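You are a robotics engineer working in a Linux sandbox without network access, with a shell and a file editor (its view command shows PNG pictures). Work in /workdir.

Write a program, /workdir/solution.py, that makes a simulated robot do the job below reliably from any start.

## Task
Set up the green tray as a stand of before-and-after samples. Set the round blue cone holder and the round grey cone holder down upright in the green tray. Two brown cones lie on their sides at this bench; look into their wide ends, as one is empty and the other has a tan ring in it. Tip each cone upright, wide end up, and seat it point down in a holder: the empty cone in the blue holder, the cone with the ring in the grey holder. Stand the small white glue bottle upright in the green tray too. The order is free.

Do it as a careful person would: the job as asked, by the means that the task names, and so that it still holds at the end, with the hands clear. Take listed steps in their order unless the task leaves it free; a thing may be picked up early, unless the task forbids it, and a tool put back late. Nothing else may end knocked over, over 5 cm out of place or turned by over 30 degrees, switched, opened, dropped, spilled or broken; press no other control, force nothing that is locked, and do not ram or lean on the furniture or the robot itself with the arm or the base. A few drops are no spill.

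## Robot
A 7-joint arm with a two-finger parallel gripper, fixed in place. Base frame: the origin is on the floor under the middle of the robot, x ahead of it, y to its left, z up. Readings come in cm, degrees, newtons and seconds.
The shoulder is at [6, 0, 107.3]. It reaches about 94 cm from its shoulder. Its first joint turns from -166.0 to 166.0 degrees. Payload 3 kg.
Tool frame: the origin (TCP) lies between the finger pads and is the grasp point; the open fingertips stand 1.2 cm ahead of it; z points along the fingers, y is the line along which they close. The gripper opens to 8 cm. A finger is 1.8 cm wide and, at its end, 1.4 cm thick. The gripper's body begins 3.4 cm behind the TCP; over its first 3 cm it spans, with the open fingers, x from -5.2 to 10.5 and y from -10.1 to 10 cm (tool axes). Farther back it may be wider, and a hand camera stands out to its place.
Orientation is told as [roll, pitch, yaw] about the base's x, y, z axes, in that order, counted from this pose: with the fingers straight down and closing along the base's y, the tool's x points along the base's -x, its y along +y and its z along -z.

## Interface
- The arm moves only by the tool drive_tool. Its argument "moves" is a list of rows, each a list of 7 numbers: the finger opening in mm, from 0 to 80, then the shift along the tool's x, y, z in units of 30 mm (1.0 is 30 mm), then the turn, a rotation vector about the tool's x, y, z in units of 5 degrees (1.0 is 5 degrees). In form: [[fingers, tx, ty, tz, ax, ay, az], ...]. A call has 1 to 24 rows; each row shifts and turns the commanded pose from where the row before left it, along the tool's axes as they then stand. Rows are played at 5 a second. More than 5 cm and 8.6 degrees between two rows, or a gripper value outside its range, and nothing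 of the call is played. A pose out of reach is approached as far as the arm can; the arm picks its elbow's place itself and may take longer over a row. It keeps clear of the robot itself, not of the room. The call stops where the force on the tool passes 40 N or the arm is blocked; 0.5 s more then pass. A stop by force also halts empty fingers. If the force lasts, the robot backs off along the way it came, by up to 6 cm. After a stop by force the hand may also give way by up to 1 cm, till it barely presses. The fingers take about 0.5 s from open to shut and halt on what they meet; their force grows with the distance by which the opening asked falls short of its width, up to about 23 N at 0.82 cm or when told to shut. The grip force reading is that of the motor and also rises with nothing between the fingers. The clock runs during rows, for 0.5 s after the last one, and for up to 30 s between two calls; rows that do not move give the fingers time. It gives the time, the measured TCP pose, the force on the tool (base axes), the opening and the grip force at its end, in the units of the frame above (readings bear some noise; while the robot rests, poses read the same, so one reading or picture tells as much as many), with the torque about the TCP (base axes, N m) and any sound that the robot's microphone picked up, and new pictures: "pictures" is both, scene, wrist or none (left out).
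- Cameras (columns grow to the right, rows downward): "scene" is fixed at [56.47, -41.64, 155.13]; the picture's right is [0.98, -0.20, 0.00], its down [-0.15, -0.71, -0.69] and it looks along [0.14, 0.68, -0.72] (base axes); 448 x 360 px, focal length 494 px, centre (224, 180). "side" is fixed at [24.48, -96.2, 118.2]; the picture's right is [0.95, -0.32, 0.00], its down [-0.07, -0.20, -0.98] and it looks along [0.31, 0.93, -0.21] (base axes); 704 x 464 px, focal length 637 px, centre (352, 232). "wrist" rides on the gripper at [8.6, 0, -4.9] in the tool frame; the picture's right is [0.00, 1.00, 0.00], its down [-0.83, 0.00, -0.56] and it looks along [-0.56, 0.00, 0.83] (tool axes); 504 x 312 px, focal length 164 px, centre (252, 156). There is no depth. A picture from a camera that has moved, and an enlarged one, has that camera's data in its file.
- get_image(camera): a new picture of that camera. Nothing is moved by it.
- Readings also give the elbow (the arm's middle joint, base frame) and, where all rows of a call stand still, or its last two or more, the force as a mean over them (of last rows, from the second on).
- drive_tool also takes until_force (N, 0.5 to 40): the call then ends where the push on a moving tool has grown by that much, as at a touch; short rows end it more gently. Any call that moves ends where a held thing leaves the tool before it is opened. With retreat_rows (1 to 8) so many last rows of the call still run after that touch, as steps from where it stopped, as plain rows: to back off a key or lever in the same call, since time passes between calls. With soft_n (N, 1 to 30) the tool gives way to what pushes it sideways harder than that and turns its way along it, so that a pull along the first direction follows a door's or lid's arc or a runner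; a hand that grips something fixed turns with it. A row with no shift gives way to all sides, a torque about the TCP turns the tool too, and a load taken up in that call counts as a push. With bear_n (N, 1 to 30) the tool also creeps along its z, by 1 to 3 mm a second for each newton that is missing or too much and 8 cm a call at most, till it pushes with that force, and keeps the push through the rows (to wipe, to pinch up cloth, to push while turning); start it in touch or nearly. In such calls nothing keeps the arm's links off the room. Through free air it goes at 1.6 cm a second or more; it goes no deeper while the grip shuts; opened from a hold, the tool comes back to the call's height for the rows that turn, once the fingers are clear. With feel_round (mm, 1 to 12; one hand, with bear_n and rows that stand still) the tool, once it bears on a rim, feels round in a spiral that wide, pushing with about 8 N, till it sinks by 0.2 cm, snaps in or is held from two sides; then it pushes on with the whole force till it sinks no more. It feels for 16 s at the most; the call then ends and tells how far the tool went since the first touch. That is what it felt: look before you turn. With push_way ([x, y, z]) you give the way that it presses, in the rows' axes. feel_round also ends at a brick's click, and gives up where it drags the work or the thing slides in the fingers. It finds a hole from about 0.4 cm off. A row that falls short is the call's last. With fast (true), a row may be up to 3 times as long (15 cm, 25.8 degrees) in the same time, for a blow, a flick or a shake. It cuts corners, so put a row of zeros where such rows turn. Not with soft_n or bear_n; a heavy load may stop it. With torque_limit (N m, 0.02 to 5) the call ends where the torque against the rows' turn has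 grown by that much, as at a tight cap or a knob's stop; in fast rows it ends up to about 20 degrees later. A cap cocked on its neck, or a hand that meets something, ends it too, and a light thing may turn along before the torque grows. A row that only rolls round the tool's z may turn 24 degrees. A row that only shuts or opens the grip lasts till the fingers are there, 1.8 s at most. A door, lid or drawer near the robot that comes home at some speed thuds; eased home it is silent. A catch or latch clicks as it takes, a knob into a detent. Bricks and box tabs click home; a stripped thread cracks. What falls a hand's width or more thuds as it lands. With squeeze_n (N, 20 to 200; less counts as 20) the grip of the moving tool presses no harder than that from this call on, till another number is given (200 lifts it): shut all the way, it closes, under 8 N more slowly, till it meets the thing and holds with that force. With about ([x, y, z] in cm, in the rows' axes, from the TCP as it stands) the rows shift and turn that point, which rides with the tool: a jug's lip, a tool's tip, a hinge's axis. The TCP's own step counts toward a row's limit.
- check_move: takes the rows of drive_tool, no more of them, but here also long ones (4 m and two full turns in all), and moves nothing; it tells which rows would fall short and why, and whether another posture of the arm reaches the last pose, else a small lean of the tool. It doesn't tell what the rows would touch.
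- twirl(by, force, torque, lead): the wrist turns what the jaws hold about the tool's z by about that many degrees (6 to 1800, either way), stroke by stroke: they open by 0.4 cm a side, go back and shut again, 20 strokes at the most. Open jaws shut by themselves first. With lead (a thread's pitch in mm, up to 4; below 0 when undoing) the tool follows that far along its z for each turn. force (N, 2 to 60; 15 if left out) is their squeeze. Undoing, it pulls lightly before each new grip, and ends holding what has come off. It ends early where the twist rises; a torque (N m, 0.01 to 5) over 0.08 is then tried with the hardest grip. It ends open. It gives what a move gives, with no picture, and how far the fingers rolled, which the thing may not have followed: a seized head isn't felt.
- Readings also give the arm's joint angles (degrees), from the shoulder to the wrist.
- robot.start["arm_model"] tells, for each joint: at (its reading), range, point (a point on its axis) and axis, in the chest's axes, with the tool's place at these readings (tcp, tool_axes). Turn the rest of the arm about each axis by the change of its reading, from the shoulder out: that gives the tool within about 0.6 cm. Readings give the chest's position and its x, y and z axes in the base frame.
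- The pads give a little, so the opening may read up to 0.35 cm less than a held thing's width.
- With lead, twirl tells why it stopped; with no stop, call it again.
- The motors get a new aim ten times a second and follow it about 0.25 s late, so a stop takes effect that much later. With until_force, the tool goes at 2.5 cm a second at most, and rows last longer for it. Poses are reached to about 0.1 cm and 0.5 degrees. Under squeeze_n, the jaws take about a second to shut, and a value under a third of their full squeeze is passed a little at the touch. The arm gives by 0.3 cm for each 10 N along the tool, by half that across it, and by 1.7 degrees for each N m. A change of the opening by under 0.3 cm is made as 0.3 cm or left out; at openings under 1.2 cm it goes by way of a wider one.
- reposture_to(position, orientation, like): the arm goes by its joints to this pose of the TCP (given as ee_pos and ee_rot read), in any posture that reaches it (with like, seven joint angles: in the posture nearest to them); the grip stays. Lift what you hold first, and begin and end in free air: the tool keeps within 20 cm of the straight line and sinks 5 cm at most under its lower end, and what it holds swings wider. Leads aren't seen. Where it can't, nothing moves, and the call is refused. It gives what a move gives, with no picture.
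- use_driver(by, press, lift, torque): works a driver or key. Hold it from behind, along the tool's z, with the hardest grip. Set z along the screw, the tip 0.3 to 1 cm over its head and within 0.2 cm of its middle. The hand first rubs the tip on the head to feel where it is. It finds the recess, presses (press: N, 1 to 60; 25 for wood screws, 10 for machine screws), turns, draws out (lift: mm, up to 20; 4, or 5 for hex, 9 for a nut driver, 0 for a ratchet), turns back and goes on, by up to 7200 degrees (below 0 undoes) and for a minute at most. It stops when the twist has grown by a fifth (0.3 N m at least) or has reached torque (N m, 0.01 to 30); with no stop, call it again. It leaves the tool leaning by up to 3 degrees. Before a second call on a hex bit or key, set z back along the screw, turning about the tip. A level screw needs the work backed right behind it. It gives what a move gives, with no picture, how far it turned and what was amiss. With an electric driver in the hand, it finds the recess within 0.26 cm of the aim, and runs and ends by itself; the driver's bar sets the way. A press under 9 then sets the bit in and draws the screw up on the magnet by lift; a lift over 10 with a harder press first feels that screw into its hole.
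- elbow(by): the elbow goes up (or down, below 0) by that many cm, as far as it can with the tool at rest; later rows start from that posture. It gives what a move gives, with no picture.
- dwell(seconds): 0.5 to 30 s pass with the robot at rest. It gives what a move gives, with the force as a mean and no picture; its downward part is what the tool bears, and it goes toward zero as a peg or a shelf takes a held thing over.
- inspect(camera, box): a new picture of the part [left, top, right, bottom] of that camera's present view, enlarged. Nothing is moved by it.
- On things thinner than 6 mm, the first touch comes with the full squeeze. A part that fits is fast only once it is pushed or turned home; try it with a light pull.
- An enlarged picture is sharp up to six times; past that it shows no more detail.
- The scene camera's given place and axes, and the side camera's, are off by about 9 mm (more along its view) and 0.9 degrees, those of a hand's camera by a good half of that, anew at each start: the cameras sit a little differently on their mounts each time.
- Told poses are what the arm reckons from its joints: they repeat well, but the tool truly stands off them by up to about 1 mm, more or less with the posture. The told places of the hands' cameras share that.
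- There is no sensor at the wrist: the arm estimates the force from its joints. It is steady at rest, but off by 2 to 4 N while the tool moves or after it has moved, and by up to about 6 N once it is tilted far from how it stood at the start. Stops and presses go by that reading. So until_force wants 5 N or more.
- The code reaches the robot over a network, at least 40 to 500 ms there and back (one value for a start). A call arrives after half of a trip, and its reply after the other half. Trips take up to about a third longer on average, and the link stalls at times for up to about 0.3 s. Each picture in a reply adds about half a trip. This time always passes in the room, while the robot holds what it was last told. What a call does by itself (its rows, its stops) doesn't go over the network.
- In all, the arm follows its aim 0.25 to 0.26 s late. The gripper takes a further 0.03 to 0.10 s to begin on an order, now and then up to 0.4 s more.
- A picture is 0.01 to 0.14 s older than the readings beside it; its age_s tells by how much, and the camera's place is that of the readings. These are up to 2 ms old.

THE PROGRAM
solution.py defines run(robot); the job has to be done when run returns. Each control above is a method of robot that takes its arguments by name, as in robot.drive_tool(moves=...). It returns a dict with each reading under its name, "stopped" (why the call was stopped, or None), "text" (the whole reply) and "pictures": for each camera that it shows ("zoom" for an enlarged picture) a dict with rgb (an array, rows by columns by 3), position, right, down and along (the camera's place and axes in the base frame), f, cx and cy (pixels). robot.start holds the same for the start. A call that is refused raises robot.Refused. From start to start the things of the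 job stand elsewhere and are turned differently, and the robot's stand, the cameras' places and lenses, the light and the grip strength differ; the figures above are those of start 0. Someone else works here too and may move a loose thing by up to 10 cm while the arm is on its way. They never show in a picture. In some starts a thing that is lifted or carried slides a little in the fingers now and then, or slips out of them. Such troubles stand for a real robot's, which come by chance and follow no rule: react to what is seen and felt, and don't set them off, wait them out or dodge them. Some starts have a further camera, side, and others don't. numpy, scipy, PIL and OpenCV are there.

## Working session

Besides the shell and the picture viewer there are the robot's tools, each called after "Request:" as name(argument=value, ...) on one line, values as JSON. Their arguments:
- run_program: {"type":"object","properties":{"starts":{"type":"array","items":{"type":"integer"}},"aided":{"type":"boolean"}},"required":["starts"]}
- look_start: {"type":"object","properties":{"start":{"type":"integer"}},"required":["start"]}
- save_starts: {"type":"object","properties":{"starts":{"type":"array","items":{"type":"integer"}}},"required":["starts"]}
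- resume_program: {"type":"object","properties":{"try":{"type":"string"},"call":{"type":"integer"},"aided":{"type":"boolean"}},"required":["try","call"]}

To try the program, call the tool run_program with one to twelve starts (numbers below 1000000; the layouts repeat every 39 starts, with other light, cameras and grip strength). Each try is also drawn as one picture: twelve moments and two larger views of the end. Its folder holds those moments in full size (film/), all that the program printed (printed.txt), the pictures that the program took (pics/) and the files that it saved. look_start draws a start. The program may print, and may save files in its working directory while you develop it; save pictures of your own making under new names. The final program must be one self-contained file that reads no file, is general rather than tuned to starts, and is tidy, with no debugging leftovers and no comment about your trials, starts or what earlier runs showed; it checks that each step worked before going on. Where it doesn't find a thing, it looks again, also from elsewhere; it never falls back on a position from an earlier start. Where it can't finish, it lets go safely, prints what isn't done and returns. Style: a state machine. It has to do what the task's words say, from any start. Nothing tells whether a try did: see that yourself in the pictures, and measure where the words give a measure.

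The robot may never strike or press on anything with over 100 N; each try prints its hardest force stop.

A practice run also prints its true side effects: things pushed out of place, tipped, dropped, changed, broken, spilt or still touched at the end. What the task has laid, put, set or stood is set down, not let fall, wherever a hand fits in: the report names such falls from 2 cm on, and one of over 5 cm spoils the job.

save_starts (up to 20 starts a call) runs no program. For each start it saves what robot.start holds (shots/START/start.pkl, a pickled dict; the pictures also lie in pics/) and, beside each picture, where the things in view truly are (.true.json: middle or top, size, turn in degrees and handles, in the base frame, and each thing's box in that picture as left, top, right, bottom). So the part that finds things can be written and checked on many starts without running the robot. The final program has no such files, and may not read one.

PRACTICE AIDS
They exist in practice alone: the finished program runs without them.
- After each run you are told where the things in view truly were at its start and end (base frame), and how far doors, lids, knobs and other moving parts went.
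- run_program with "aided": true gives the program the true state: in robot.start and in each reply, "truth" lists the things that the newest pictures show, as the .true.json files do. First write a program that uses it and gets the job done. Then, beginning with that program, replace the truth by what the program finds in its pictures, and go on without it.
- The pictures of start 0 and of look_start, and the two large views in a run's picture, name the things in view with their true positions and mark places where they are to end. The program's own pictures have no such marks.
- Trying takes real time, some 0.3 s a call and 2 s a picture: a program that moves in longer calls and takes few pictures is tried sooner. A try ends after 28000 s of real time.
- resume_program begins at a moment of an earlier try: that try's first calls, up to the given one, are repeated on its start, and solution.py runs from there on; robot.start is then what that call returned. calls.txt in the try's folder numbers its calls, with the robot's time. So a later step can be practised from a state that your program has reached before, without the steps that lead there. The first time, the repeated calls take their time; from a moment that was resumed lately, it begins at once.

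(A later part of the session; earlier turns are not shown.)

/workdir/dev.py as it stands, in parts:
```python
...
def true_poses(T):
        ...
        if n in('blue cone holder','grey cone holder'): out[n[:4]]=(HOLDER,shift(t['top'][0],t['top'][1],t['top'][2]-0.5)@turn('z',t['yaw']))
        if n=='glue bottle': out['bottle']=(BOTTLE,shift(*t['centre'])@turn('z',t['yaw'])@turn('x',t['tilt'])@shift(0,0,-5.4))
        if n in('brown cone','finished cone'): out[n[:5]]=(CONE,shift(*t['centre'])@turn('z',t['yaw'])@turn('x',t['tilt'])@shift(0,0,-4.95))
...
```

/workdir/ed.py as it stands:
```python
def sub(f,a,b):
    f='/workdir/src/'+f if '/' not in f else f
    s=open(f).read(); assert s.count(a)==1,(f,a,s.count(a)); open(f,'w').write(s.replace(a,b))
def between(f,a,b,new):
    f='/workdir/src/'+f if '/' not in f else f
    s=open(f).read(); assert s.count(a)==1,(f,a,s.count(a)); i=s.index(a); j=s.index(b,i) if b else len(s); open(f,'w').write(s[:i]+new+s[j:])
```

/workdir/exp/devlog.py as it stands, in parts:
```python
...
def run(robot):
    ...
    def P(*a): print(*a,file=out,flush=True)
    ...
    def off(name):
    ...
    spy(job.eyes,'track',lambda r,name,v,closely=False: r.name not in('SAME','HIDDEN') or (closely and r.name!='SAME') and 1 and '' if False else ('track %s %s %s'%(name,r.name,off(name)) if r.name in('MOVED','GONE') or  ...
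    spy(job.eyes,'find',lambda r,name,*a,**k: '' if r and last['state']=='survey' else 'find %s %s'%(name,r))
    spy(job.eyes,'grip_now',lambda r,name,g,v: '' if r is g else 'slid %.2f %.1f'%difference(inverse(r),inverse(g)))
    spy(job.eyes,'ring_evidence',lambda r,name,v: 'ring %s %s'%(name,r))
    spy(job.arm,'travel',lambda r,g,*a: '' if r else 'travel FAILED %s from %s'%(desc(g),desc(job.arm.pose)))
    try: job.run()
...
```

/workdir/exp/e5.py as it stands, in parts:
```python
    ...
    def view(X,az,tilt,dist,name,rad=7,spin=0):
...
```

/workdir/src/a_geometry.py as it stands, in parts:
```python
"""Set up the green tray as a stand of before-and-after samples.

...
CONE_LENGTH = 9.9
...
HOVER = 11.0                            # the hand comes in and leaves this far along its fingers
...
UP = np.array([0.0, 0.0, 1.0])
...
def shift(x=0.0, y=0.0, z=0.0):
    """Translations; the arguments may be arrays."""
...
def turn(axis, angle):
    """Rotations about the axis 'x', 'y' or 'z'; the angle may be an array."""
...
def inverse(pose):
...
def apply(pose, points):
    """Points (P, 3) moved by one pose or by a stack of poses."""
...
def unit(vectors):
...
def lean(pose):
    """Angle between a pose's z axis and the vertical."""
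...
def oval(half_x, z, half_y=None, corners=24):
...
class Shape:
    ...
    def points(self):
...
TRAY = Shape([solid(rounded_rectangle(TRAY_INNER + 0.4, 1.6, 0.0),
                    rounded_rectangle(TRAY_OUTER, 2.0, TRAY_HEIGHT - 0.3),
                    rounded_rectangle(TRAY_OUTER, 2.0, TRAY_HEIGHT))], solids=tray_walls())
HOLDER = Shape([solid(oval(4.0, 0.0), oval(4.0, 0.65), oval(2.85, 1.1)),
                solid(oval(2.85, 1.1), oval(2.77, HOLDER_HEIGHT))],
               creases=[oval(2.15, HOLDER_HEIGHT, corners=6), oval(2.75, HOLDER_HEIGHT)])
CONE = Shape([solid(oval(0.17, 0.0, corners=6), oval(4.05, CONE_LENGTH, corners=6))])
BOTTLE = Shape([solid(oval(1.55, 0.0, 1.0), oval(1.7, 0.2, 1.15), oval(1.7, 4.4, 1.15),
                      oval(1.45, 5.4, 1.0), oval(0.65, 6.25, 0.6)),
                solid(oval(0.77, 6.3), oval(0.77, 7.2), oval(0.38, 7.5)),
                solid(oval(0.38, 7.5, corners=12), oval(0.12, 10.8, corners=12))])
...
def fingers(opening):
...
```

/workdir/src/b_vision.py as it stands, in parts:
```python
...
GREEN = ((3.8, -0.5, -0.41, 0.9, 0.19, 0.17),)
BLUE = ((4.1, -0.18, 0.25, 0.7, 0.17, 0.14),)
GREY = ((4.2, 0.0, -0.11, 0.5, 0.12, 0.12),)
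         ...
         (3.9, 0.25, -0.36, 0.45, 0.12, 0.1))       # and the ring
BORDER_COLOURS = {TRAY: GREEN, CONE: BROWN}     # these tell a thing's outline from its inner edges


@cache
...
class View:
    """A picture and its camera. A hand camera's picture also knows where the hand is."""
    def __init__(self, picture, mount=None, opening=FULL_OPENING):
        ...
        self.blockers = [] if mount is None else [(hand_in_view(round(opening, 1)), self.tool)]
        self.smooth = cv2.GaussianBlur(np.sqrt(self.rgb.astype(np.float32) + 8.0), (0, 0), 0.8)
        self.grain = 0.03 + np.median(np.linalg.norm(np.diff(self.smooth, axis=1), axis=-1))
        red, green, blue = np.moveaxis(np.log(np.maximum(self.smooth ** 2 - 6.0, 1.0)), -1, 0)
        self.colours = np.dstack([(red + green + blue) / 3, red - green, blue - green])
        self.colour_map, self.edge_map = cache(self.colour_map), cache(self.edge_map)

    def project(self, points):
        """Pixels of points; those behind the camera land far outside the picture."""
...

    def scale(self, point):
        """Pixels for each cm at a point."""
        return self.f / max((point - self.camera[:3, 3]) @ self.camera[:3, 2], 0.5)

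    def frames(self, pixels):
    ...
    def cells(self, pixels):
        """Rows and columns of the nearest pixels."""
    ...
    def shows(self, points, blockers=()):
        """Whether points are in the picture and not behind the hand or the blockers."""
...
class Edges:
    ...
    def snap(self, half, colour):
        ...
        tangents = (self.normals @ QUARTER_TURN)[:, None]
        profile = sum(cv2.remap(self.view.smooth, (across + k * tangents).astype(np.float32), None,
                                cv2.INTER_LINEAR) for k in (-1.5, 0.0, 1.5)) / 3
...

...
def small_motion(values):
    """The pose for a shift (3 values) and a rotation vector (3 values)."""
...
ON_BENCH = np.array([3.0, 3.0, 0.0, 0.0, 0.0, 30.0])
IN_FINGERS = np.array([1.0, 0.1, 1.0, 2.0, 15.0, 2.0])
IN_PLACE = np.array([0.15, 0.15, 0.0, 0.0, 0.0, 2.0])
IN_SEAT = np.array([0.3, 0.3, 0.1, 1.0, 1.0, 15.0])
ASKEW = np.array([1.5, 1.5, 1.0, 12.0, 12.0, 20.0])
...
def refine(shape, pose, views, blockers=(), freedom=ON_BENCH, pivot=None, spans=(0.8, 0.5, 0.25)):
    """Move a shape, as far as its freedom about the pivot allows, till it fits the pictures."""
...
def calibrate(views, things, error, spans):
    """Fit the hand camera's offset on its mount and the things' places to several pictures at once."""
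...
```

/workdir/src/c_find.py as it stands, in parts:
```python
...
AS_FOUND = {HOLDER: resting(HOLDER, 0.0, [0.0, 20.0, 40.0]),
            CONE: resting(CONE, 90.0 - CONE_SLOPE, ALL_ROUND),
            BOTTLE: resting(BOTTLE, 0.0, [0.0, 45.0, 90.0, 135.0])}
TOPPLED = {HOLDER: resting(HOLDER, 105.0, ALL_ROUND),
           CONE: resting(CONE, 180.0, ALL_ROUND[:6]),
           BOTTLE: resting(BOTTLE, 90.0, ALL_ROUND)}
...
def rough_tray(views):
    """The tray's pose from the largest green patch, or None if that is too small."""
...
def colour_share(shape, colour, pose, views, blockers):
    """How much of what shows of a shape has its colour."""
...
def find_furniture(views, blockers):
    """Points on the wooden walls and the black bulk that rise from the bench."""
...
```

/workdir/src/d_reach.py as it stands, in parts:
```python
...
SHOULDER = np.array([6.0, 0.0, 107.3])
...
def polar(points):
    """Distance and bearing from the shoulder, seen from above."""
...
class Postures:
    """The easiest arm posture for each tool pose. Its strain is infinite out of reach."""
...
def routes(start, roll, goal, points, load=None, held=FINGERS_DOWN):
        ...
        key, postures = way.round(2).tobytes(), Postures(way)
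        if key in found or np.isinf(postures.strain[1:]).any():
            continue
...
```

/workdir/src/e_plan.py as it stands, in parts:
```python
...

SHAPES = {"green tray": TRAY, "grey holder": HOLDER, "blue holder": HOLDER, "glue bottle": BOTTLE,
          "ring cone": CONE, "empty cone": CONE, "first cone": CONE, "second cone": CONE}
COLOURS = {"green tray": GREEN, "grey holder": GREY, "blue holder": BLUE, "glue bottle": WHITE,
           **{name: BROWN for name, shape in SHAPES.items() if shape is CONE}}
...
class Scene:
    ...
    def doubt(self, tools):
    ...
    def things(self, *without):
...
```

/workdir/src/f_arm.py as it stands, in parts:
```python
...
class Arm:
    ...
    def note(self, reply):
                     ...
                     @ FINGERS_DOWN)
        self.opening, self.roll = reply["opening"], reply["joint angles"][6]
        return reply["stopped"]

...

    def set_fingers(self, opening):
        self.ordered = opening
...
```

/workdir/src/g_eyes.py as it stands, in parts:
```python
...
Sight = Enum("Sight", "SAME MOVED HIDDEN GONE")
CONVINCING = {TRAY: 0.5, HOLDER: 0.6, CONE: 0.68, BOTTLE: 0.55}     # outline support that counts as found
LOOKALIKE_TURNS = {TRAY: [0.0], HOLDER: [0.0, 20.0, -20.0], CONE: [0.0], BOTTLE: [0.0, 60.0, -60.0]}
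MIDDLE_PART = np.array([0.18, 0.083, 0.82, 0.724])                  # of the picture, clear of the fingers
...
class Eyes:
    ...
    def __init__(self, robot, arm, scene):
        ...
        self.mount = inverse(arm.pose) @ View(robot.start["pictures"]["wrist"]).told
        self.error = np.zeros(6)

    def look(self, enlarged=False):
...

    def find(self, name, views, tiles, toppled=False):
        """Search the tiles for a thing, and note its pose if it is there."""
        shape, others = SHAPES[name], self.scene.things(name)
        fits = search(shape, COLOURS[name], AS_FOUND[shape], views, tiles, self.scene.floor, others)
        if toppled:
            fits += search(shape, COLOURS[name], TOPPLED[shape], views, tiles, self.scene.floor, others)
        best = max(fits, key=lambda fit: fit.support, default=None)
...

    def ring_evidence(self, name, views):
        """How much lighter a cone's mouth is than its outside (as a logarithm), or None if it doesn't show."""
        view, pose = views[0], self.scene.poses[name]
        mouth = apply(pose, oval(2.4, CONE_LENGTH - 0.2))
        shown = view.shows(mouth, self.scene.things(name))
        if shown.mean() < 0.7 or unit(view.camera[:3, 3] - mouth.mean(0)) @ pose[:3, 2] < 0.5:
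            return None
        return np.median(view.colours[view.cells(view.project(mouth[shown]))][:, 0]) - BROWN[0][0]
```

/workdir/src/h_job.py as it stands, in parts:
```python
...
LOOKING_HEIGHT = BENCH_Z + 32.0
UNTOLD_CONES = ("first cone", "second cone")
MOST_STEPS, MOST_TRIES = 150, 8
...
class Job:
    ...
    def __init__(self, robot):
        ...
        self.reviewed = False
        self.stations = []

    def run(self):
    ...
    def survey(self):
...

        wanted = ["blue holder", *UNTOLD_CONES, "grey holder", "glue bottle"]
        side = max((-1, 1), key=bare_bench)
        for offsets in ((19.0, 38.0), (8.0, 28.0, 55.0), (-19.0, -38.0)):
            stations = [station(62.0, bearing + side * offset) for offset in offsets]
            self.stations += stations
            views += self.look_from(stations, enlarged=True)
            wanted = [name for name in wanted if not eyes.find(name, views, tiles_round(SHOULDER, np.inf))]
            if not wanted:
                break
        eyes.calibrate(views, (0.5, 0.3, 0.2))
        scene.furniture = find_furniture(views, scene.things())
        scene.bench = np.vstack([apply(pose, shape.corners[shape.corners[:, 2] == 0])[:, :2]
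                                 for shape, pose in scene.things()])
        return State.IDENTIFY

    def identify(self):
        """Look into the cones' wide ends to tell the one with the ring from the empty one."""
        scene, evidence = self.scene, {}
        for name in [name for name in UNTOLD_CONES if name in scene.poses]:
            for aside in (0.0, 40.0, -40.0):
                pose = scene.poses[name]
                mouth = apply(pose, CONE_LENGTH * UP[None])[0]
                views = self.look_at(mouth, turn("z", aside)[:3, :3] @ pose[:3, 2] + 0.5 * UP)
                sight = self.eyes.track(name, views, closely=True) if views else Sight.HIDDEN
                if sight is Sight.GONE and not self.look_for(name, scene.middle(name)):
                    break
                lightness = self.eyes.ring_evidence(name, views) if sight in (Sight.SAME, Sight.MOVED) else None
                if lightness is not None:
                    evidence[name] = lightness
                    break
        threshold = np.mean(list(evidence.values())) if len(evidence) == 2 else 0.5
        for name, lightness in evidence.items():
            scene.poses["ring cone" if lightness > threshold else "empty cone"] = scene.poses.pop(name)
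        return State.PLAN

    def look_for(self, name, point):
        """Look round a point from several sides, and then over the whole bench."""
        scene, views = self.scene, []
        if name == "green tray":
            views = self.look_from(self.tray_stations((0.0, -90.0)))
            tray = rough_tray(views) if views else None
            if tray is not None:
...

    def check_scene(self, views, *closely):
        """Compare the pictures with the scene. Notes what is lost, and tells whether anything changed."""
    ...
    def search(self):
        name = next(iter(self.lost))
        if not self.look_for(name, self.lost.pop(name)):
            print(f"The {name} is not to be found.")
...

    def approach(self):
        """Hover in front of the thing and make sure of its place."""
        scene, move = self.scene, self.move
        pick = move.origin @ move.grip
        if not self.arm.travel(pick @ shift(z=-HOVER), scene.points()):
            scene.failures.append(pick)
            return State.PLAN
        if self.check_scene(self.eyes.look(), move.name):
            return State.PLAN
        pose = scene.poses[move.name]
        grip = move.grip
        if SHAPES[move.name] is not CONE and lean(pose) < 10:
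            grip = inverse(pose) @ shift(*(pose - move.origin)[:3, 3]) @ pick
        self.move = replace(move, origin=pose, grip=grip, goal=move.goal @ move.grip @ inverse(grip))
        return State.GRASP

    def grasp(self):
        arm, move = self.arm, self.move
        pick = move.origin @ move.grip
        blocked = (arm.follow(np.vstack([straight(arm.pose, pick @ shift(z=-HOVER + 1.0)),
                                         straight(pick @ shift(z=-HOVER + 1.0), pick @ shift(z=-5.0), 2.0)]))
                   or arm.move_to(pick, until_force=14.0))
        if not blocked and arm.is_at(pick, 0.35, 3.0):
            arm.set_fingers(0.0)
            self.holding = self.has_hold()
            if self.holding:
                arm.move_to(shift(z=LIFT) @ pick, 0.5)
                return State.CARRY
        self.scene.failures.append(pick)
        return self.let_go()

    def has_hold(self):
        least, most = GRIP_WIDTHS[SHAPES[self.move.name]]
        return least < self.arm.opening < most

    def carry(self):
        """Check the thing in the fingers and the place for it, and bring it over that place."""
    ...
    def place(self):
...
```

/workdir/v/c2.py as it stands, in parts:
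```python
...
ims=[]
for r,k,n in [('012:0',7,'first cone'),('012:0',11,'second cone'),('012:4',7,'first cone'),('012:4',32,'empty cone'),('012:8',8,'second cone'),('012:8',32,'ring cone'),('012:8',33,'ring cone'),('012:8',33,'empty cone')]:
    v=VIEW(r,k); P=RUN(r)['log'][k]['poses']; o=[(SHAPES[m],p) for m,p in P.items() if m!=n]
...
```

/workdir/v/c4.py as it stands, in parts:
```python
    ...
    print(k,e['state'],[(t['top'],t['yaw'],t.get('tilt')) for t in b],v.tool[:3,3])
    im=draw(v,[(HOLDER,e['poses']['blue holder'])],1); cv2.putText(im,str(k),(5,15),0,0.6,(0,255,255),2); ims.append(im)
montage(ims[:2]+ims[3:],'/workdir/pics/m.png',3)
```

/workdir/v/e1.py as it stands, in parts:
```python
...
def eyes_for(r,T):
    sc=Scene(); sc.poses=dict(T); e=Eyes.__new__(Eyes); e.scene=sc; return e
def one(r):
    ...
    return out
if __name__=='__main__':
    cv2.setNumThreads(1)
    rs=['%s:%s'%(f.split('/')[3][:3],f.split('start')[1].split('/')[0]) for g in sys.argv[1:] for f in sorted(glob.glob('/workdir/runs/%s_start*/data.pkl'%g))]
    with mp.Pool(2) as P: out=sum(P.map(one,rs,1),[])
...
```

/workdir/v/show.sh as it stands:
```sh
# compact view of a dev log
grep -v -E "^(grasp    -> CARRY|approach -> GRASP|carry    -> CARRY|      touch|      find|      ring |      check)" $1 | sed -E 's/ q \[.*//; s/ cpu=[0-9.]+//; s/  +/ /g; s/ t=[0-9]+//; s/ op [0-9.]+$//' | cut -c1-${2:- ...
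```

```bash
cd /workdir && python - <<'E'
from ed import *
between('b_vision.py',"        self.smooth = cv2.GaussianBlur","        self.colours = ",'''        smooth = cv2.GaussianBlur(np.sqrt(self.rgb.astype(np.float32) + 8.0), (0, 0), 0.8)
        grey = smooth.mean(-1, keepdims=True)
        self.contrast = grey + TINT_GAIN * (smooth - grey)
        self.grain = 0.03 + np.median(np.linalg.norm(np.diff(self.contrast, axis=1), axis=-1))
        red, green, blue = np.moveaxis(np.log(np.maximum(smooth ** 2 - 6.0, 1.0)), -1, 0)
''')
s=open('src/b_vision.py').read().replace('self.smooth','self.contrast').replace('self.view.smooth','self.view.contrast'); open('src/b_vision.py','w').write(s)
sub('b_vision.py',"inner edges\n","inner edges\nTINT_GAIN = 4.0                                 # edges in tint are far less noisy than in brightness\n")
sub('g_eyes.py','''        shape, others = SHAPES[name], self.scene.things(name)
        fits = search(''','''        shape, others = SHAPES[name], self.scene.things(name)
        sharp = sum(view.frames(view.project(tiles)) & (view.scale(tiles) > 2.4) for view in views)
        tiles = tiles[sharp >= len(views) / 3.5]
        fits = search(''')
sub('b_vision.py','''    def scale(self, point):
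        """Pixels for each cm at a point."""
        return self.f / max((point - self.camera[:3, 3]) @ self.camera[:3, 2], 0.5)''','''    def scale(self, points):
        """Pixels for each cm at points."""
        return self.f / np.maximum((points - self.camera[:3, 3]) @ self.camera[:3, 2], 0.5)''')
E
cat > v/s1.py <<'E'
from lg import *
import dev, multiprocessing as mp, glob, os, time
if 'TG' in os.environ: dev.TINT_GAIN=float(os.environ['TG'])
def one(r):
    d=RUN(r); n=sum(e['state']=='survey' for e in d['log']); V=[View(e['pic'],d['mount'],e['opening']) for e in d['log'][:min(n,7)]]; T={}
    for k in range(len(V)): T.update(TRUE(r,k))
    sc=Scene(); E=Eyes.__new__(Eyes); E.scene=sc; E.error=np.zeros(6); t=time.time()
    sc.poses['green tray']=rough_tray(V[:3]); E.calibrate(V[:3],(2.0,1.2,0.6,0.3))
    for v in V: v.camera=v.told@small_motion(E.error)
    got={}; orig=dev.search
    def spy(*a,**k):
        f=orig(*a,**k); got[cur]=f; return f
    dev.search=spy
    for cur in ["blue holder","first cone","second cone","grey holder","glue bottle"]: E.find(cur,V,tiles_round(SHOULDER,np.inf))
    dev.search=orig
    E.calibrate(V,(0.5,0.3,0.2)); o='%-7s'%r
    for m,f in got.items():
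        tm=[apply(p,SHAPES[m].middle[None])[0] for k,p in T.items() if k==m or SHAPES[k] is SHAPES[m] is CONE]
        dist=lambda p: min(np.linalg.norm((apply(p,SHAPES[m].middle[None])[0]-c)[:2]) for c in tm)
        o+=' |%s %.2f/%.2f e%.2f'%(m[:2],max([x.support for x in f if dist(x.pose)<1.5],default=0),max([x.support for x in f if dist(x.pose)>=1.5],default=0),dist(sc.poses[m]) if m in sc.poses else -1)
    return o+' %.0fs'%(time.time()-t)
if __name__=='__main__':
    cv2.setNumThreads(1)
    rs=['%s:%s'%(f.split('/')[3][:3],f.split('start')[1].split('/')[0]) for g in sys.argv[1:] for f in sorted(glob.glob('/workdir/runs/%s_start*/data.pkl'%g))]
    with mp.Pool(2) as P: print('\n'.join(P.map(one,rs,1)))
E
cd v; export OMP_NUM_THREADS=1 OPENBLAS_NUM_THREADS=1; for g in 1 4; do TG=$g python s1.py 012; echo; done
```

```text
012:0   |bl 0.82/0.31 e0.11 |fi 0.99/0.42 e0.03 |se 0.98/0.42 e0.11 |gr 0.86/0.41 e0.11 |gl 0.78/0.58 e0.26 40s
012:1   |bl 0.83/0.27 e0.21 |fi 0.96/0.39 e0.20 |se 0.83/0.39 e0.17 |gr 0.81/0.29 e0.21 |gl 0.50/0.45 e-1.00 37s
012:2   |bl 0.92/0.30 e0.20 |fi 0.99/0.51 e0.17 |se 0.98/0.52 e0.16 |gr 0.92/0.33 e0.17 |gl 0.62/0.47 e0.21 36s
012:3   |bl 0.79/0.18 e0.07 |fi 0.97/0.36 e0.09 |se 0.78/0.38 e0.09 |gr 0.71/0.37 e0.05 |gl 0.83/0.42 e0.12 33s
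012:4   |bl 0.83/0.28 e0.04 |fi 0.96/0.41 e0.12 |se 0.94/0.45 e0.11 |gr 0.90/0.35 e0.04 |gl 0.83/0.38 e0.17 29s
012:5   |bl 0.86/0.33 e0.14 |fi 1.00/0.43 e0.18 |se 0.99/0.43 e0.06 |gr 0.92/0.36 e0.12 |gl 0.85/0.37 e0.12 30s
012:6   |bl 0.84/0.00 e0.20 |fi 0.99/0.62 e0.08 |se 0.97/0.62 e0.19 |gr 0.90/0.42 e0.15 |gl 0.80/0.65 e0.18 36s
012:8   |bl 0.73/0.26 e0.13 |fi 0.94/0.37 e0.05 |se 0.88/0.44 e0.04 |gr 0.86/0.37 e0.08 |gl 0.78/0.45 e0.18 34s

012:0   |bl 0.79/0.29 e0.12 |fi 1.00/0.42 e0.05 |se 0.98/0.53 e0.11 |gr 0.86/0.39 e0.11 |gl 0.80/0.54 e0.29 36s
012:1   |bl 0.80/0.23 e0.21 |fi 0.97/0.39 e0.23 |se 0.81/0.38 e0.18 |gr 0.80/0.29 e0.22 |gl 0.55/0.42 e-1.00 33s
012:2   |bl 0.87/0.25 e0.21 |fi 1.00/0.48 e0.17 |se 0.98/0.48 e0.18 |gr 0.94/0.30 e0.18 |gl 0.68/0.47 e0.21 33s
012:3   |bl 0.71/0.14 e0.06 |fi 1.00/0.40 e0.09 |se 0.78/0.49 e0.08 |gr 0.73/0.35 e0.05 |gl 0.80/0.38 e0.18 30s
012:4   |bl 0.77/0.31 e0.07 |fi 0.98/0.42 e0.10 |se 0.96/0.42 e0.10 |gr 0.88/0.37 e0.04 |gl 0.81/0.35 e0.27 28s
012:5   |bl 0.83/0.31 e0.14 |fi 0.99/0.34 e0.17 |se 0.99/0.34 e0.05 |gr 0.96/0.36 e0.12 |gl 0.85/0.37 e0.11 27s
012:6   |bl 0.79/0.00 e0.20 |fi 0.97/0.63 e0.19 |se 0.96/0.63 e0.08 |gr 0.88/0.37 e0.15 |gl 0.67/0.65 e0.15 39s
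012:8   |bl 0.69/0.21 e0.14 |fi 1.00/0.43 e0.05 |se 0.87/0.39 e0.04 |gr 0.89/0.36 e0.09 |gl 0.83/0.38 e0.19 33s
```

```bash
cd /workdir; grep -E " q \[|STOP|FAILED" runs/012_start0/dev.txt | sed -E 's/ cpu=[0-9.]+//; s/ (grey|ring|glue|blue) +err.*op/ op/; s/  +/ /g' | cut -c1-110; python - <<'E'
import sys; sys.path.insert(0,'/workdir')
from tools import *
m=load(0)['arm_model']
print([ (j['range']) for j in m['joints']] if 'joints' in m else m.keys())
E
tail -12 runs/012_start0/calls.txt | cut -c1-160
```

```text
approach -> GRASP t=117 pic=16 op 8.01 q [-11 71 61 56 -58 78 -88]
carry -> CARRY t=131 pic=17 op 5.21 q [-41 50 64 130 -68 48 -16]
carry -> PLACE t=133 pic=18 op 5.21 q [-41 50 64 130 -68 48 -16]
place -> PLAN t=138 pic=19 op 8.01 q [-52 43 79 132 -56 55 -22]
approach -> GRASP t=144 pic=20 op 8.01 q [ 2 69 54 61 -28 110 -7]
carry -> CARRY t=158 pic=21 op 7.00 q [ -9 5 44 154 38 -13 -32]
carry -> PLACE t=160 pic=22 op 7.00 q [ -9 5 44 154 38 -13 -32]
place -> PLAN t=168 pic=23 op 8.01 q [ 14 -10 1 163 -51 -8 42]
approach -> GRASP t=176 pic=24 op 8.01 q [-155 -55 154 87 -22 -7 47]
carry -> CARRY t=188 pic=25 op 1.50 q [-142 -62 150 75 133 6 -103]
carry -> PLACE t=190 pic=26 op 1.50 q [-140 -62 148 76 134 8 -102]
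place -> PLAN t=196 pic=27 op 8.01 q [-120 -50 130 104 142 18 -106]
 travel FAILED r73.1 a11 z87.7 tilt40 to-3 from r70.5 a11 z88.8 tilt54 to-2
approach -> PLAN t=196 pic=27 op 8.01 q [-120 -50 130 104 142 18 -106]
approach -> GRASP t=209 pic=28 op 8.01 q [-122 -56 130 95 37 23 -158]
carry -> CARRY t=225 pic=29 op 2.48 q [-98 -71 115 88 48 92 -36]
carry -> PLACE t=227 pic=30 op 2.48 q [-98 -71 115 88 48 93 -36]
place -> PLAN t=232 pic=31 op 8.01 q [-108 -69 114 68 45 105 -30]
approach -> GRASP t=243 pic=32 op 8.01 q [-148 -54 164 85 46 -1 -206]
 travel FAILED r78.1 a9 z80.6 tilt43 to1 from r88.6 a14 z80.2 tilt44 to-6
carry -> PLACE t=255 pic=33 op 5.21 q [-153 -80 157 48 39 13 -193]
place -> PLAN t=260 pic=34 op 8.01 q [-148 -54 164 84 47 1 -210]
approach -> GRASP t=276 pic=35 op 8.01 q [-128 -70 124 74 80 35 -36]
dict_keys(['at', 'range', 'point', 'axis', 'slides', 'tcp', 'tool_axes'])
150 276.0 s get_image
151 278.1 s drive_tool
152 281.2 s drive_tool
153 282.4 s drive_tool
154 284.7 s drive_tool
155 284.8 s get_image
156 286.4 s check_move
157 291.1 s drive_tool
158 291.2 s get_image
159 291.5 s check_move
160 295.6 s drive_tool
161 295.7 s get_image
```

```bash
cd /workdir/v && cat > c7.py <<'E'
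from lg import *
import collections
S=collections.defaultdict(list)
for s in (0,1,2,3,4,5,6,8):
    r='012:%d'%s; d=RUN(r); known={}
    for k,e in enumerate(d['log']):
        T=TRUE(r,k); known.update(T); v=None
        if k%2 and k>12: continue
        for n in('blue holder','grey holder','glue bottle'):
            if n not in T or (e['opening']<7.6 and e['move'] and e['move']['name']==n): continue
            v=v or VIEW(r,k); p=T[n]; sh=SHAPES[n]; o=[(SHAPES[m],q) for m,q in known.items() if m!=n]
            w=apply(p,sh.middle+0.6*(sh.points[::4]-sh.middle)); w=w[v.shows(w,o)]; dist=np.linalg.norm(v.camera[:3,3]-p[:3,3])
            if len(w)>20 and dist<45: S[n,p[2,3]>75.2,dist<20].append(np.median(v.colours[v.cells(v.project(w))],0))
for k in sorted(S): v=np.array(S[k]); print(k[0],'tray' if k[1] else 'bench','near' if k[2] else 'far',len(v),np.percentile(v,[2,25,50,75,98],axis=0).T.round(2).ravel())
E
python c7.py
```

```text
blue holder bench far 34 [ 3.54  3.75  3.87  4.    4.3  -0.42 -0.25 -0.22 -0.12 -0.03  0.1   0.23  0.27  0.31  0.43]
blue holder bench near 4 [ 3.44  3.49  3.67  3.86  3.95 -0.37 -0.26 -0.18 -0.15 -0.14  0.22  0.25  0.27  0.32  0.42]
blue holder tray far 45 [ 3.05  3.52  3.62  3.68  4.05 -0.59 -0.51 -0.44 -0.39 -0.33  0.17  0.28  0.31  0.38  0.43]
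blue holder tray near 9 [ 2.66  3.3   3.41  3.45  3.47 -0.67 -0.52 -0.49 -0.46 -0.41  0.21  0.3   0.34  0.41  0.41]
glue bottle bench far 49 [ 4.41  4.69  4.81  4.89  5.   -0.03  0.02  0.05  0.1   0.2  -0.23 -0.15 -0.12 -0.08 -0.05]
glue bottle tray far 33 [ 4.24  4.43  4.63  4.88  5.09 -0.18 -0.1  -0.03  0.03  0.1  -0.17 -0.12 -0.08 -0.06 -0.03]
glue bottle tray near 1 [ 4.35  4.35  4.35  4.35  4.35 -0.1  -0.1  -0.1  -0.1  -0.1  -0.09 -0.09 -0.09 -0.09 -0.09]
grey holder bench far 74 [ 3.36  3.81  3.98  4.11  4.33 -0.18 -0.06 -0.01  0.03  0.14 -0.22 -0.15 -0.11 -0.06  0.02]
grey holder tray far 74 [ 3.32  3.54  3.76  3.91  4.05 -0.25 -0.17 -0.12 -0.07  0.   -0.3  -0.14 -0.08 -0.04  0.02]
grey holder tray near 10 [ 3.13  3.33  3.59  3.71  3.74 -0.34 -0.26 -0.05 -0.04  0.02 -0.24 -0.14 -0.13 -0.09 -0.07]
```

```bash
cd /workdir && python - <<'E'
from ed import *
between('b_vision.py','BLUE = (','WOOD = ','''BLUE = ((3.9, -0.2, 0.27, 0.6, 0.17, 0.14),         # on the bench
        (3.5, -0.46, 0.32, 0.55, 0.17, 0.15))       # and in the tray's shade
GREY = ((4.05, 0.0, -0.11, 0.5, 0.12, 0.12), (3.55, -0.14, -0.11, 0.45, 0.14, 0.13))
WHITE = ((4.9, 0.08, -0.13, 0.55, 0.14, 0.13), (4.55, -0.06, -0.09, 0.45, 0.13, 0.12))
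''')
sub('b_vision.py','TINT_GAIN = 4.0','TINT_GAIN = 2.5')
sub('d_reach.py','if key in found or np.isinf','if len(way) < 2 or key in found or np.isinf')

between('g_eyes.py','CONVINCING = ','LOOKALIKE','CONVINCING = {TRAY: 0.5, HOLDER: 0.58, CONE: 0.66, BOTTLE: 0.55}    # outline support that counts as found\n')
between('g_eyes.py','    def find(self','    def ring_evidence','''    def find(self, name, views, tiles, doubt=0.0, toppled=False):
        """Search the tiles for a thing, and note its pose if it is there beyond the doubt."""
        shape, others = SHAPES[name], self.scene.things(name)
        sharp = sum(view.frames(view.project(tiles)) & (view.scale(tiles) > 2.4) for view in views)
        fits = [fit for rests in [AS_FOUND[shape]] + toppled * [TOPPLED[shape]] for fit in
                search(shape, COLOURS[name], rests, views, tiles[sharp >= len(views) / 3.5], self.scene.floor, others)]
        fits.sort(key=lambda fit: -fit.support)
        self.hunches[name] = [fit.pose[:3, 3] for fit in fits if fit.support > 0.3]
        if fits and toppled and len(views) > 1:
            leaning = refine(shape, fits[0].pose, views, others, ASKEW, spans=(1.5, 1.0, 0.5, 0.25))
            if fits[0].support + 0.15 < leaning.support < 2.5 * fits[0].support:
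                fits[0] = leaning
        if not fits or fits[0].support < CONVINCING[shape] + doubt:
            return False
        self.scene.poses[name] = fits[0].pose
        return True

    def track(self, name, views, closely=False):
        """Check that a thing is where it was. If it is looked at closely, its pose is measured
        anew, and it is searched for round there if need be."""
        scene, shape = self.scene, SHAPES[name]
        pose, middle, others = scene.poses[name], scene.middle(name), scene.things(name)
        if min(np.linalg.norm(view.camera[:3, 3] - middle) for view in views) > 40.0:
            return Sight.HIDDEN
        unmoved = refine(shape, pose, views, others, IN_PLACE, spans=(0.35, 0.25))
        if unmoved.share < (0.25 if closely or shape is TRAY else 0.6):
            return Sight.HIDDEN
        if not closely and self.support(name, unmoved, views) > CONVINCING[shape] - 0.25:
            return Sight.SAME
        freedom = IN_SEAT if shape is CONE and lean(pose) < 30 else ON_BENCH
        fits = [refine(shape, start, views, others, freedom) for start in pose @ turn("z", LOOKALIKE_TURNS[shape])]
        best = max(fits + [replace(unmoved, support=unmoved.support - 0.03)], key=lambda fit: fit.support)
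        if self.support(name, best, views) > CONVINCING[shape] - 0.1:
            scene.poses[name] = best.pose if closely else pose
        elif shape is TRAY or not closely or not self.find(name, views, tiles_round(middle, 14.0), doubt=0.08):
            return Sight.GONE
        if not closely and np.linalg.norm(apply(best.pose, shape.middle[None])[0] - middle) > 1.5:
            return Sight.GONE
        return Sight.MOVED if np.linalg.norm(scene.middle(name) - middle) > 1.0 else Sight.SAME

    def support(self, name, fit, views):
        share = colour_share(SHAPES[name], COLOURS[name], fit.pose, views, self.scene.things(name))
        return fit.support * min(1.0, 0.4 + 2.0 * share)

    def grip_now(self, name, grip, views):
        """The grip as the pictures show it, if the thing has slid in the fingers."""
        shape, tool, others = SHAPES[name], views[0].tool, self.scene.things(name)
        starts = tool @ turn("y", [0.0, -20.0, 20.0]) @ inverse(grip)
        fit = max((refine(shape, start, views, others, IN_FINGERS, tool, (1.2, 0.7, 0.35, 0.2)) for start in starts),
                  key=lambda fit: fit.support)
        unmoved = refine(shape, starts[0], views, others, 0.1 * IN_FINGERS, tool, (0.35, 0.25))
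        slid = fit.support > max(CONVINCING[shape] - 0.1, unmoved.support + 0.1)
        return inverse(fit.pose) @ tool if slid else grip

''')
sub('g_eyes.py',"        self.error = np.zeros(6)\n","        self.error = np.zeros(6)        # of the camera's told place on the hand\n        self.hunches = {}               # where each thing seemed to be in the last search for it\n")
between('g_eyes.py','    def ring_evidence',None,'''    def ring_evidence(self, name, views):
        """How light and how little red a cone's mouth is, or None if it doesn't show.
        It is above zero for the tan ring and below zero for the dark brown inside."""
        view, pose = views[0], self.scene.poses[name]
        mouth = apply(pose, oval(2.1, CONE_LENGTH - 0.2))
        shown = view.shows(mouth, self.scene.things(name))
        if shown.mean() < 0.7 or unit(view.camera[:3, 3] - mouth.mean(0)) @ pose[:3, 2] < 0.5:
            return None
        brightness, redness, _ = np.median(view.colours[view.cells(view.project(mouth[shown]))], axis=0)
        return brightness - 2.0 * redness - 2.5
''')

f='f_arm.py'
sub(f,'''        self.opening, self.roll = reply["opening"], reply["joint angles"][6]
''','''        self.opening, self.joints = reply["opening"], reply["joint angles"]
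        self.roll = self.joints[6] + self.joints[4] * np.cos(np.radians(self.joints[5]))
        self.told = {"position": list(reply["ee_pos"]), "orientation": list(reply["ee_rot"])}
''')
sub(f,'''    def set_fingers(''','''    def is_twisted(self):
        """Whether the upper arm has rolled over, which leaves its joints little room."""
        return abs(self.joints[2]) > 100.0

    def untwist(self):
        """Take the plain posture, elbow up, for the present pose. This needs free air all round."""
        plain = [polar(self.pose[:3, 3])[1], 20.0, 0.0, 95.0, 0.0, 65.0, Postures(self.pose[None]).roll[0]]
        self.note(self.robot.reposture_to(**self.told, like=[float(angle) for angle in plain]))

    def set_fingers(''')

f='h_job.py'
sub(f,"        self.stations = []\n","        self.stations, self.surveyed = [], []\n")
between(f,'        wanted = ["blue holder"','    def check_scene','''        side = max((-1, 1), key=bare_bench)
        self.stations = [station(62.0, bearing + side * offset) for offset in (19.0, 38.0, 55.0, -19.0, -38.0)]
        views += self.look_from(self.stations[:2], enlarged=True)
        missing = [name for name in ("blue holder", *UNTOLD_CONES, "grey holder", "glue bottle")
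                   if not eyes.find(name, views, tiles_round(SHOULDER, np.inf), doubt=0.12)]
        eyes.calibrate(views, (0.5, 0.3, 0.2))
        scene.furniture = find_furniture(views, scene.things())
        for name in missing:
            self.look_for(name, eyes.hunches[name][:3])
        scene.bench = np.vstack([apply(pose, shape.corners[shape.corners[:, 2] == 0])[:, :2]
                                 for shape, pose in scene.things()])
        self.surveyed = views
        return State.IDENTIFY

    def identify(self):
        """Look into the cones' wide ends to tell the one with the ring from the empty one."""
        scene, evidence, moved = self.scene, {}, False
        for name in [name for name in UNTOLD_CONES if name in scene.poses]:
            for aside in (0.0, 40.0, -40.0):
                pose = scene.poses[name]
                mouth = apply(pose, CONE_LENGTH * UP[None])[0]
                views = self.look_at(mouth, turn("z", aside)[:3, :3] @ pose[:3, 2] + 0.5 * UP)
                sight = self.eyes.track(name, views, closely=True) if views else Sight.HIDDEN
                self.surveyed += views
                moved |= sight in (Sight.MOVED, Sight.GONE)
                if sight is Sight.GONE and not self.look_for(name, [scene.middle(name)]):
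                    break
                lightness = self.eyes.ring_evidence(name, views) if sight in (Sight.SAME, Sight.MOVED) else None
                if lightness is not None:
                    evidence[name] = lightness
                    break
        if not moved:
            self.eyes.calibrate(self.surveyed, (0.3, 0.2))
        threshold = np.mean(list(evidence.values())) if len(evidence) == 2 else 0.0
        for name, lightness in evidence.items():
            scene.poses["ring cone" if lightness > threshold else "empty cone"] = scene.poses.pop(name)
        return State.PLAN

    def look_for(self, name, points):
        """Look round each of some points from several sides, and then over the whole bench."""
        scene, eyes = self.scene, self.eyes
        if name == "green tray":
            views = self.look_from(self.tray_stations((0.0, -90.0)))
            tray = rough_tray(views) if views else None
            if tray is not None:
                scene.poses[name] = refine(TRAY, tray, views, scene.things(name), spans=(2.0, 1.0, 0.3)).pose
            return tray is not None
        scene.poses.pop(name, None)
        for point in points:
            (radius, bearing), views = polar(point), []
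            for spins in ((0.0, -80.0), (80.0, 160.0)):
                views += self.look_from(shift(z=-7.0) @ station(min(radius, 74.0), bearing, spin, 6.0) for spin in spins)
                if views and eyes.find(name, views, tiles_round(point, 20.0), toppled=True):
                    return True
        views = self.look_from(self.tray_stations([0.0]))
        for stations in (self.stations[:2], self.stations[2:]):
            views += self.look_from(stations, enlarged=True)
            if views and eyes.find(name, views, tiles_round(SHOULDER, np.inf), doubt=0.05, toppled=True):
                return True
        return False

''')
sub(f,"self.look_for(name, self.lost.pop(name))","self.look_for(name, [self.lost.pop(name)])")
between(f,'    def approach(self)','        if not blocked and arm.is_at','''    def approach(self):
        """Hover in front of the thing and make sure of its place."""
        arm, scene = self.arm, self.scene
        pick = self.move.origin @ self.move.grip
        hover = pick @ shift(z=-HOVER)
        arrived = not arm.is_twisted() and arm.travel(hover, scene.points())
        if arm.is_twisted():
            if arm.travel(self.tray_stations([0.0])[0], scene.points()):
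                arm.untwist()
            arrived = arm.travel(hover, scene.points())
        if not arrived:
            scene.failures.append(pick)
        return State.GRASP if arrived and self.aim() else State.PLAN

    def aim(self):
        """Look at the thing that is to be gripped and correct the move. Tells whether it still holds."""
        move = self.move
        if self.check_scene(self.eyes.look(), move.name):
            return False
        pose, grip = self.scene.poses[move.name], move.grip
        if SHAPES[move.name] is not CONE and lean(pose) < 10:
            grip = inverse(pose) @ shift(*(pose - move.origin)[:3, 3]) @ move.origin @ move.grip
        self.move = replace(move, origin=pose, grip=grip, goal=move.goal @ move.grip @ inverse(grip))
        return True

    def grasp(self):
        """Come in along the fingers, look once more, and grip."""
        arm = self.arm
        pick = self.move.origin @ self.move.grip
        blocked = arm.move_to(pick @ shift(z=-LAST_LOOK), 2.0)
        if not blocked and not self.aim():
            arm.move_to(pick @ shift(z=-HOVER), 2.0)
            return State.PLAN
        pick = self.move.origin @ self.move.grip
        blocked = blocked or arm.move_to(pick @ shift(z=-LAST_LOOK + 0.5)) or arm.move_to(pick, until_force=14.0)
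''')
sub(f,"UNTOLD_CONES = (","LAST_LOOK = 5.0                         # how far before a grip the hand stops to look again\nUNTOLD_CONES = (")
sub('/workdir/exp/devlog.py',"'' if r and last['state']=='survey' else 'find %s %s'%(name,r)","'' if r and last['state']=='survey' else 'find %s %s %s'%(name,r,off(name) if r else '')")
sub('/workdir/exp/devlog.py',"    spy(job.arm,'travel'","    spy(job.arm,'untwist',lambda r: 'UNTWIST %s'%np.round(job.arm.joints))\n    spy(job.arm,'travel'")
sub('/workdir/v/e1.py',"e.scene=sc; return e","e.scene=sc; e.hunches={}; return e")
sub('/workdir/v/s1.py',"E.scene=sc;","E.scene=sc; E.hunches={};")
E
bash mk.sh; cd v; export OMP_NUM_THREADS=1 OPENBLAS_NUM_THREADS=1; python e1.py 012; python s1.py 012
```

```text
('moved', False, 'bottle') {'HIDDEN': 111, 'GONE': 24, 'SAME!': 2} [2.6  2.83]
('moved', False, 'cone') {'HIDDEN': 102, 'GONE': 13} [0. 0.]
('moved', False, 'holder') {'HIDDEN': 71, 'GONE': 17, 'SAME!': 1} [2.37 2.37]
('moved', True, 'bottle') {'MOVED': 20, 'HIDDEN': 8, 'GONE': 1} [0.09 0.34]
('moved', np.True_, 'cone') {'MOVED': 64, 'GONE': 6} [0.15 0.27]
('moved', True, 'holder') {'MOVED': 38, 'HIDDEN': 7, 'GONE': 4} [0.16 0.48]
('same', False, 'bottle') {'HIDDEN': 113, 'SAME': 35} [0.11 0.18]
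('same', False, 'cone') {'HIDDEN': 134, 'SAME': 20} [0.15 0.21]
('same', False, 'holder') {'HIDDEN': 110, 'SAME': 31} [0.14 0.23]
('same', False, 'seated') {'HIDDEN': 57, 'SAME': 3} [0.12 0.18]
('same', False, 'tray') {'SAME': 54, 'HIDDEN': 85} [0.09 0.16]
('same', True, 'bottle') {'SAME': 25, 'HIDDEN': 8} [0.18 0.37]
('same', np.True_, 'cone') {'SAME': 79, 'GONE': 1} [0.13 0.28]
('same', True, 'holder') {'SAME': 82, 'HIDDEN': 14} [0.16 0.45]
('same', True, 'seated') {'SAME': 36, 'GONE': 1} [0.12 0.18]
012:0   |bl 0.81/0.32 e0.10 |fi 1.00/0.40 e0.04 |se 0.99/0.41 e0.11 |gr 0.86/0.39 e0.11 |gl 0.83/0.52 e0.27 33s
012:1   |bl 0.84/0.24 e0.21 |fi 0.98/0.37 e0.22 |se 0.81/0.39 e0.18 |gr 0.81/0.41 e0.22 |gl 0.58/0.40 e0.22 30s
012:2   |bl 0.90/0.28 e0.21 |fi 0.99/0.48 e0.17 |se 0.99/0.48 e0.18 |gr 0.94/0.31 e0.18 |gl 0.70/0.48 e0.22 35s
012:3   |bl 0.78/0.14 e0.07 |fi 0.99/0.36 e0.09 |se 0.80/0.51 e0.08 |gr 0.73/0.33 e0.05 |gl 0.84/0.36 e0.14 32s
012:4   |bl 0.81/0.26 e0.06 |fi 0.97/0.44 e0.11 |se 0.96/0.44 e0.11 |gr 0.89/0.33 e0.03 |gl 0.83/0.32 e0.22 29s
012:5   |bl 0.86/0.35 e0.13 |fi 0.99/0.45 e0.18 |se 0.99/0.38 e0.06 |gr 0.94/0.38 e0.12 |gl 0.86/0.44 e0.12 32s
012:6   |bl 0.82/0.00 e0.20 |fi 0.99/0.61 e0.07 |se 0.97/0.63 e0.19 |gr 0.90/0.39 e0.15 |gl 0.75/0.65 e0.16 37s
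012:8   |bl 0.70/0.20 e0.13 |fi 1.00/0.45 e0.05 |se 0.88/0.39 e0.04 |gr 0.87/0.37 e0.09 |gl 0.80/0.36 e0.18 31s
```

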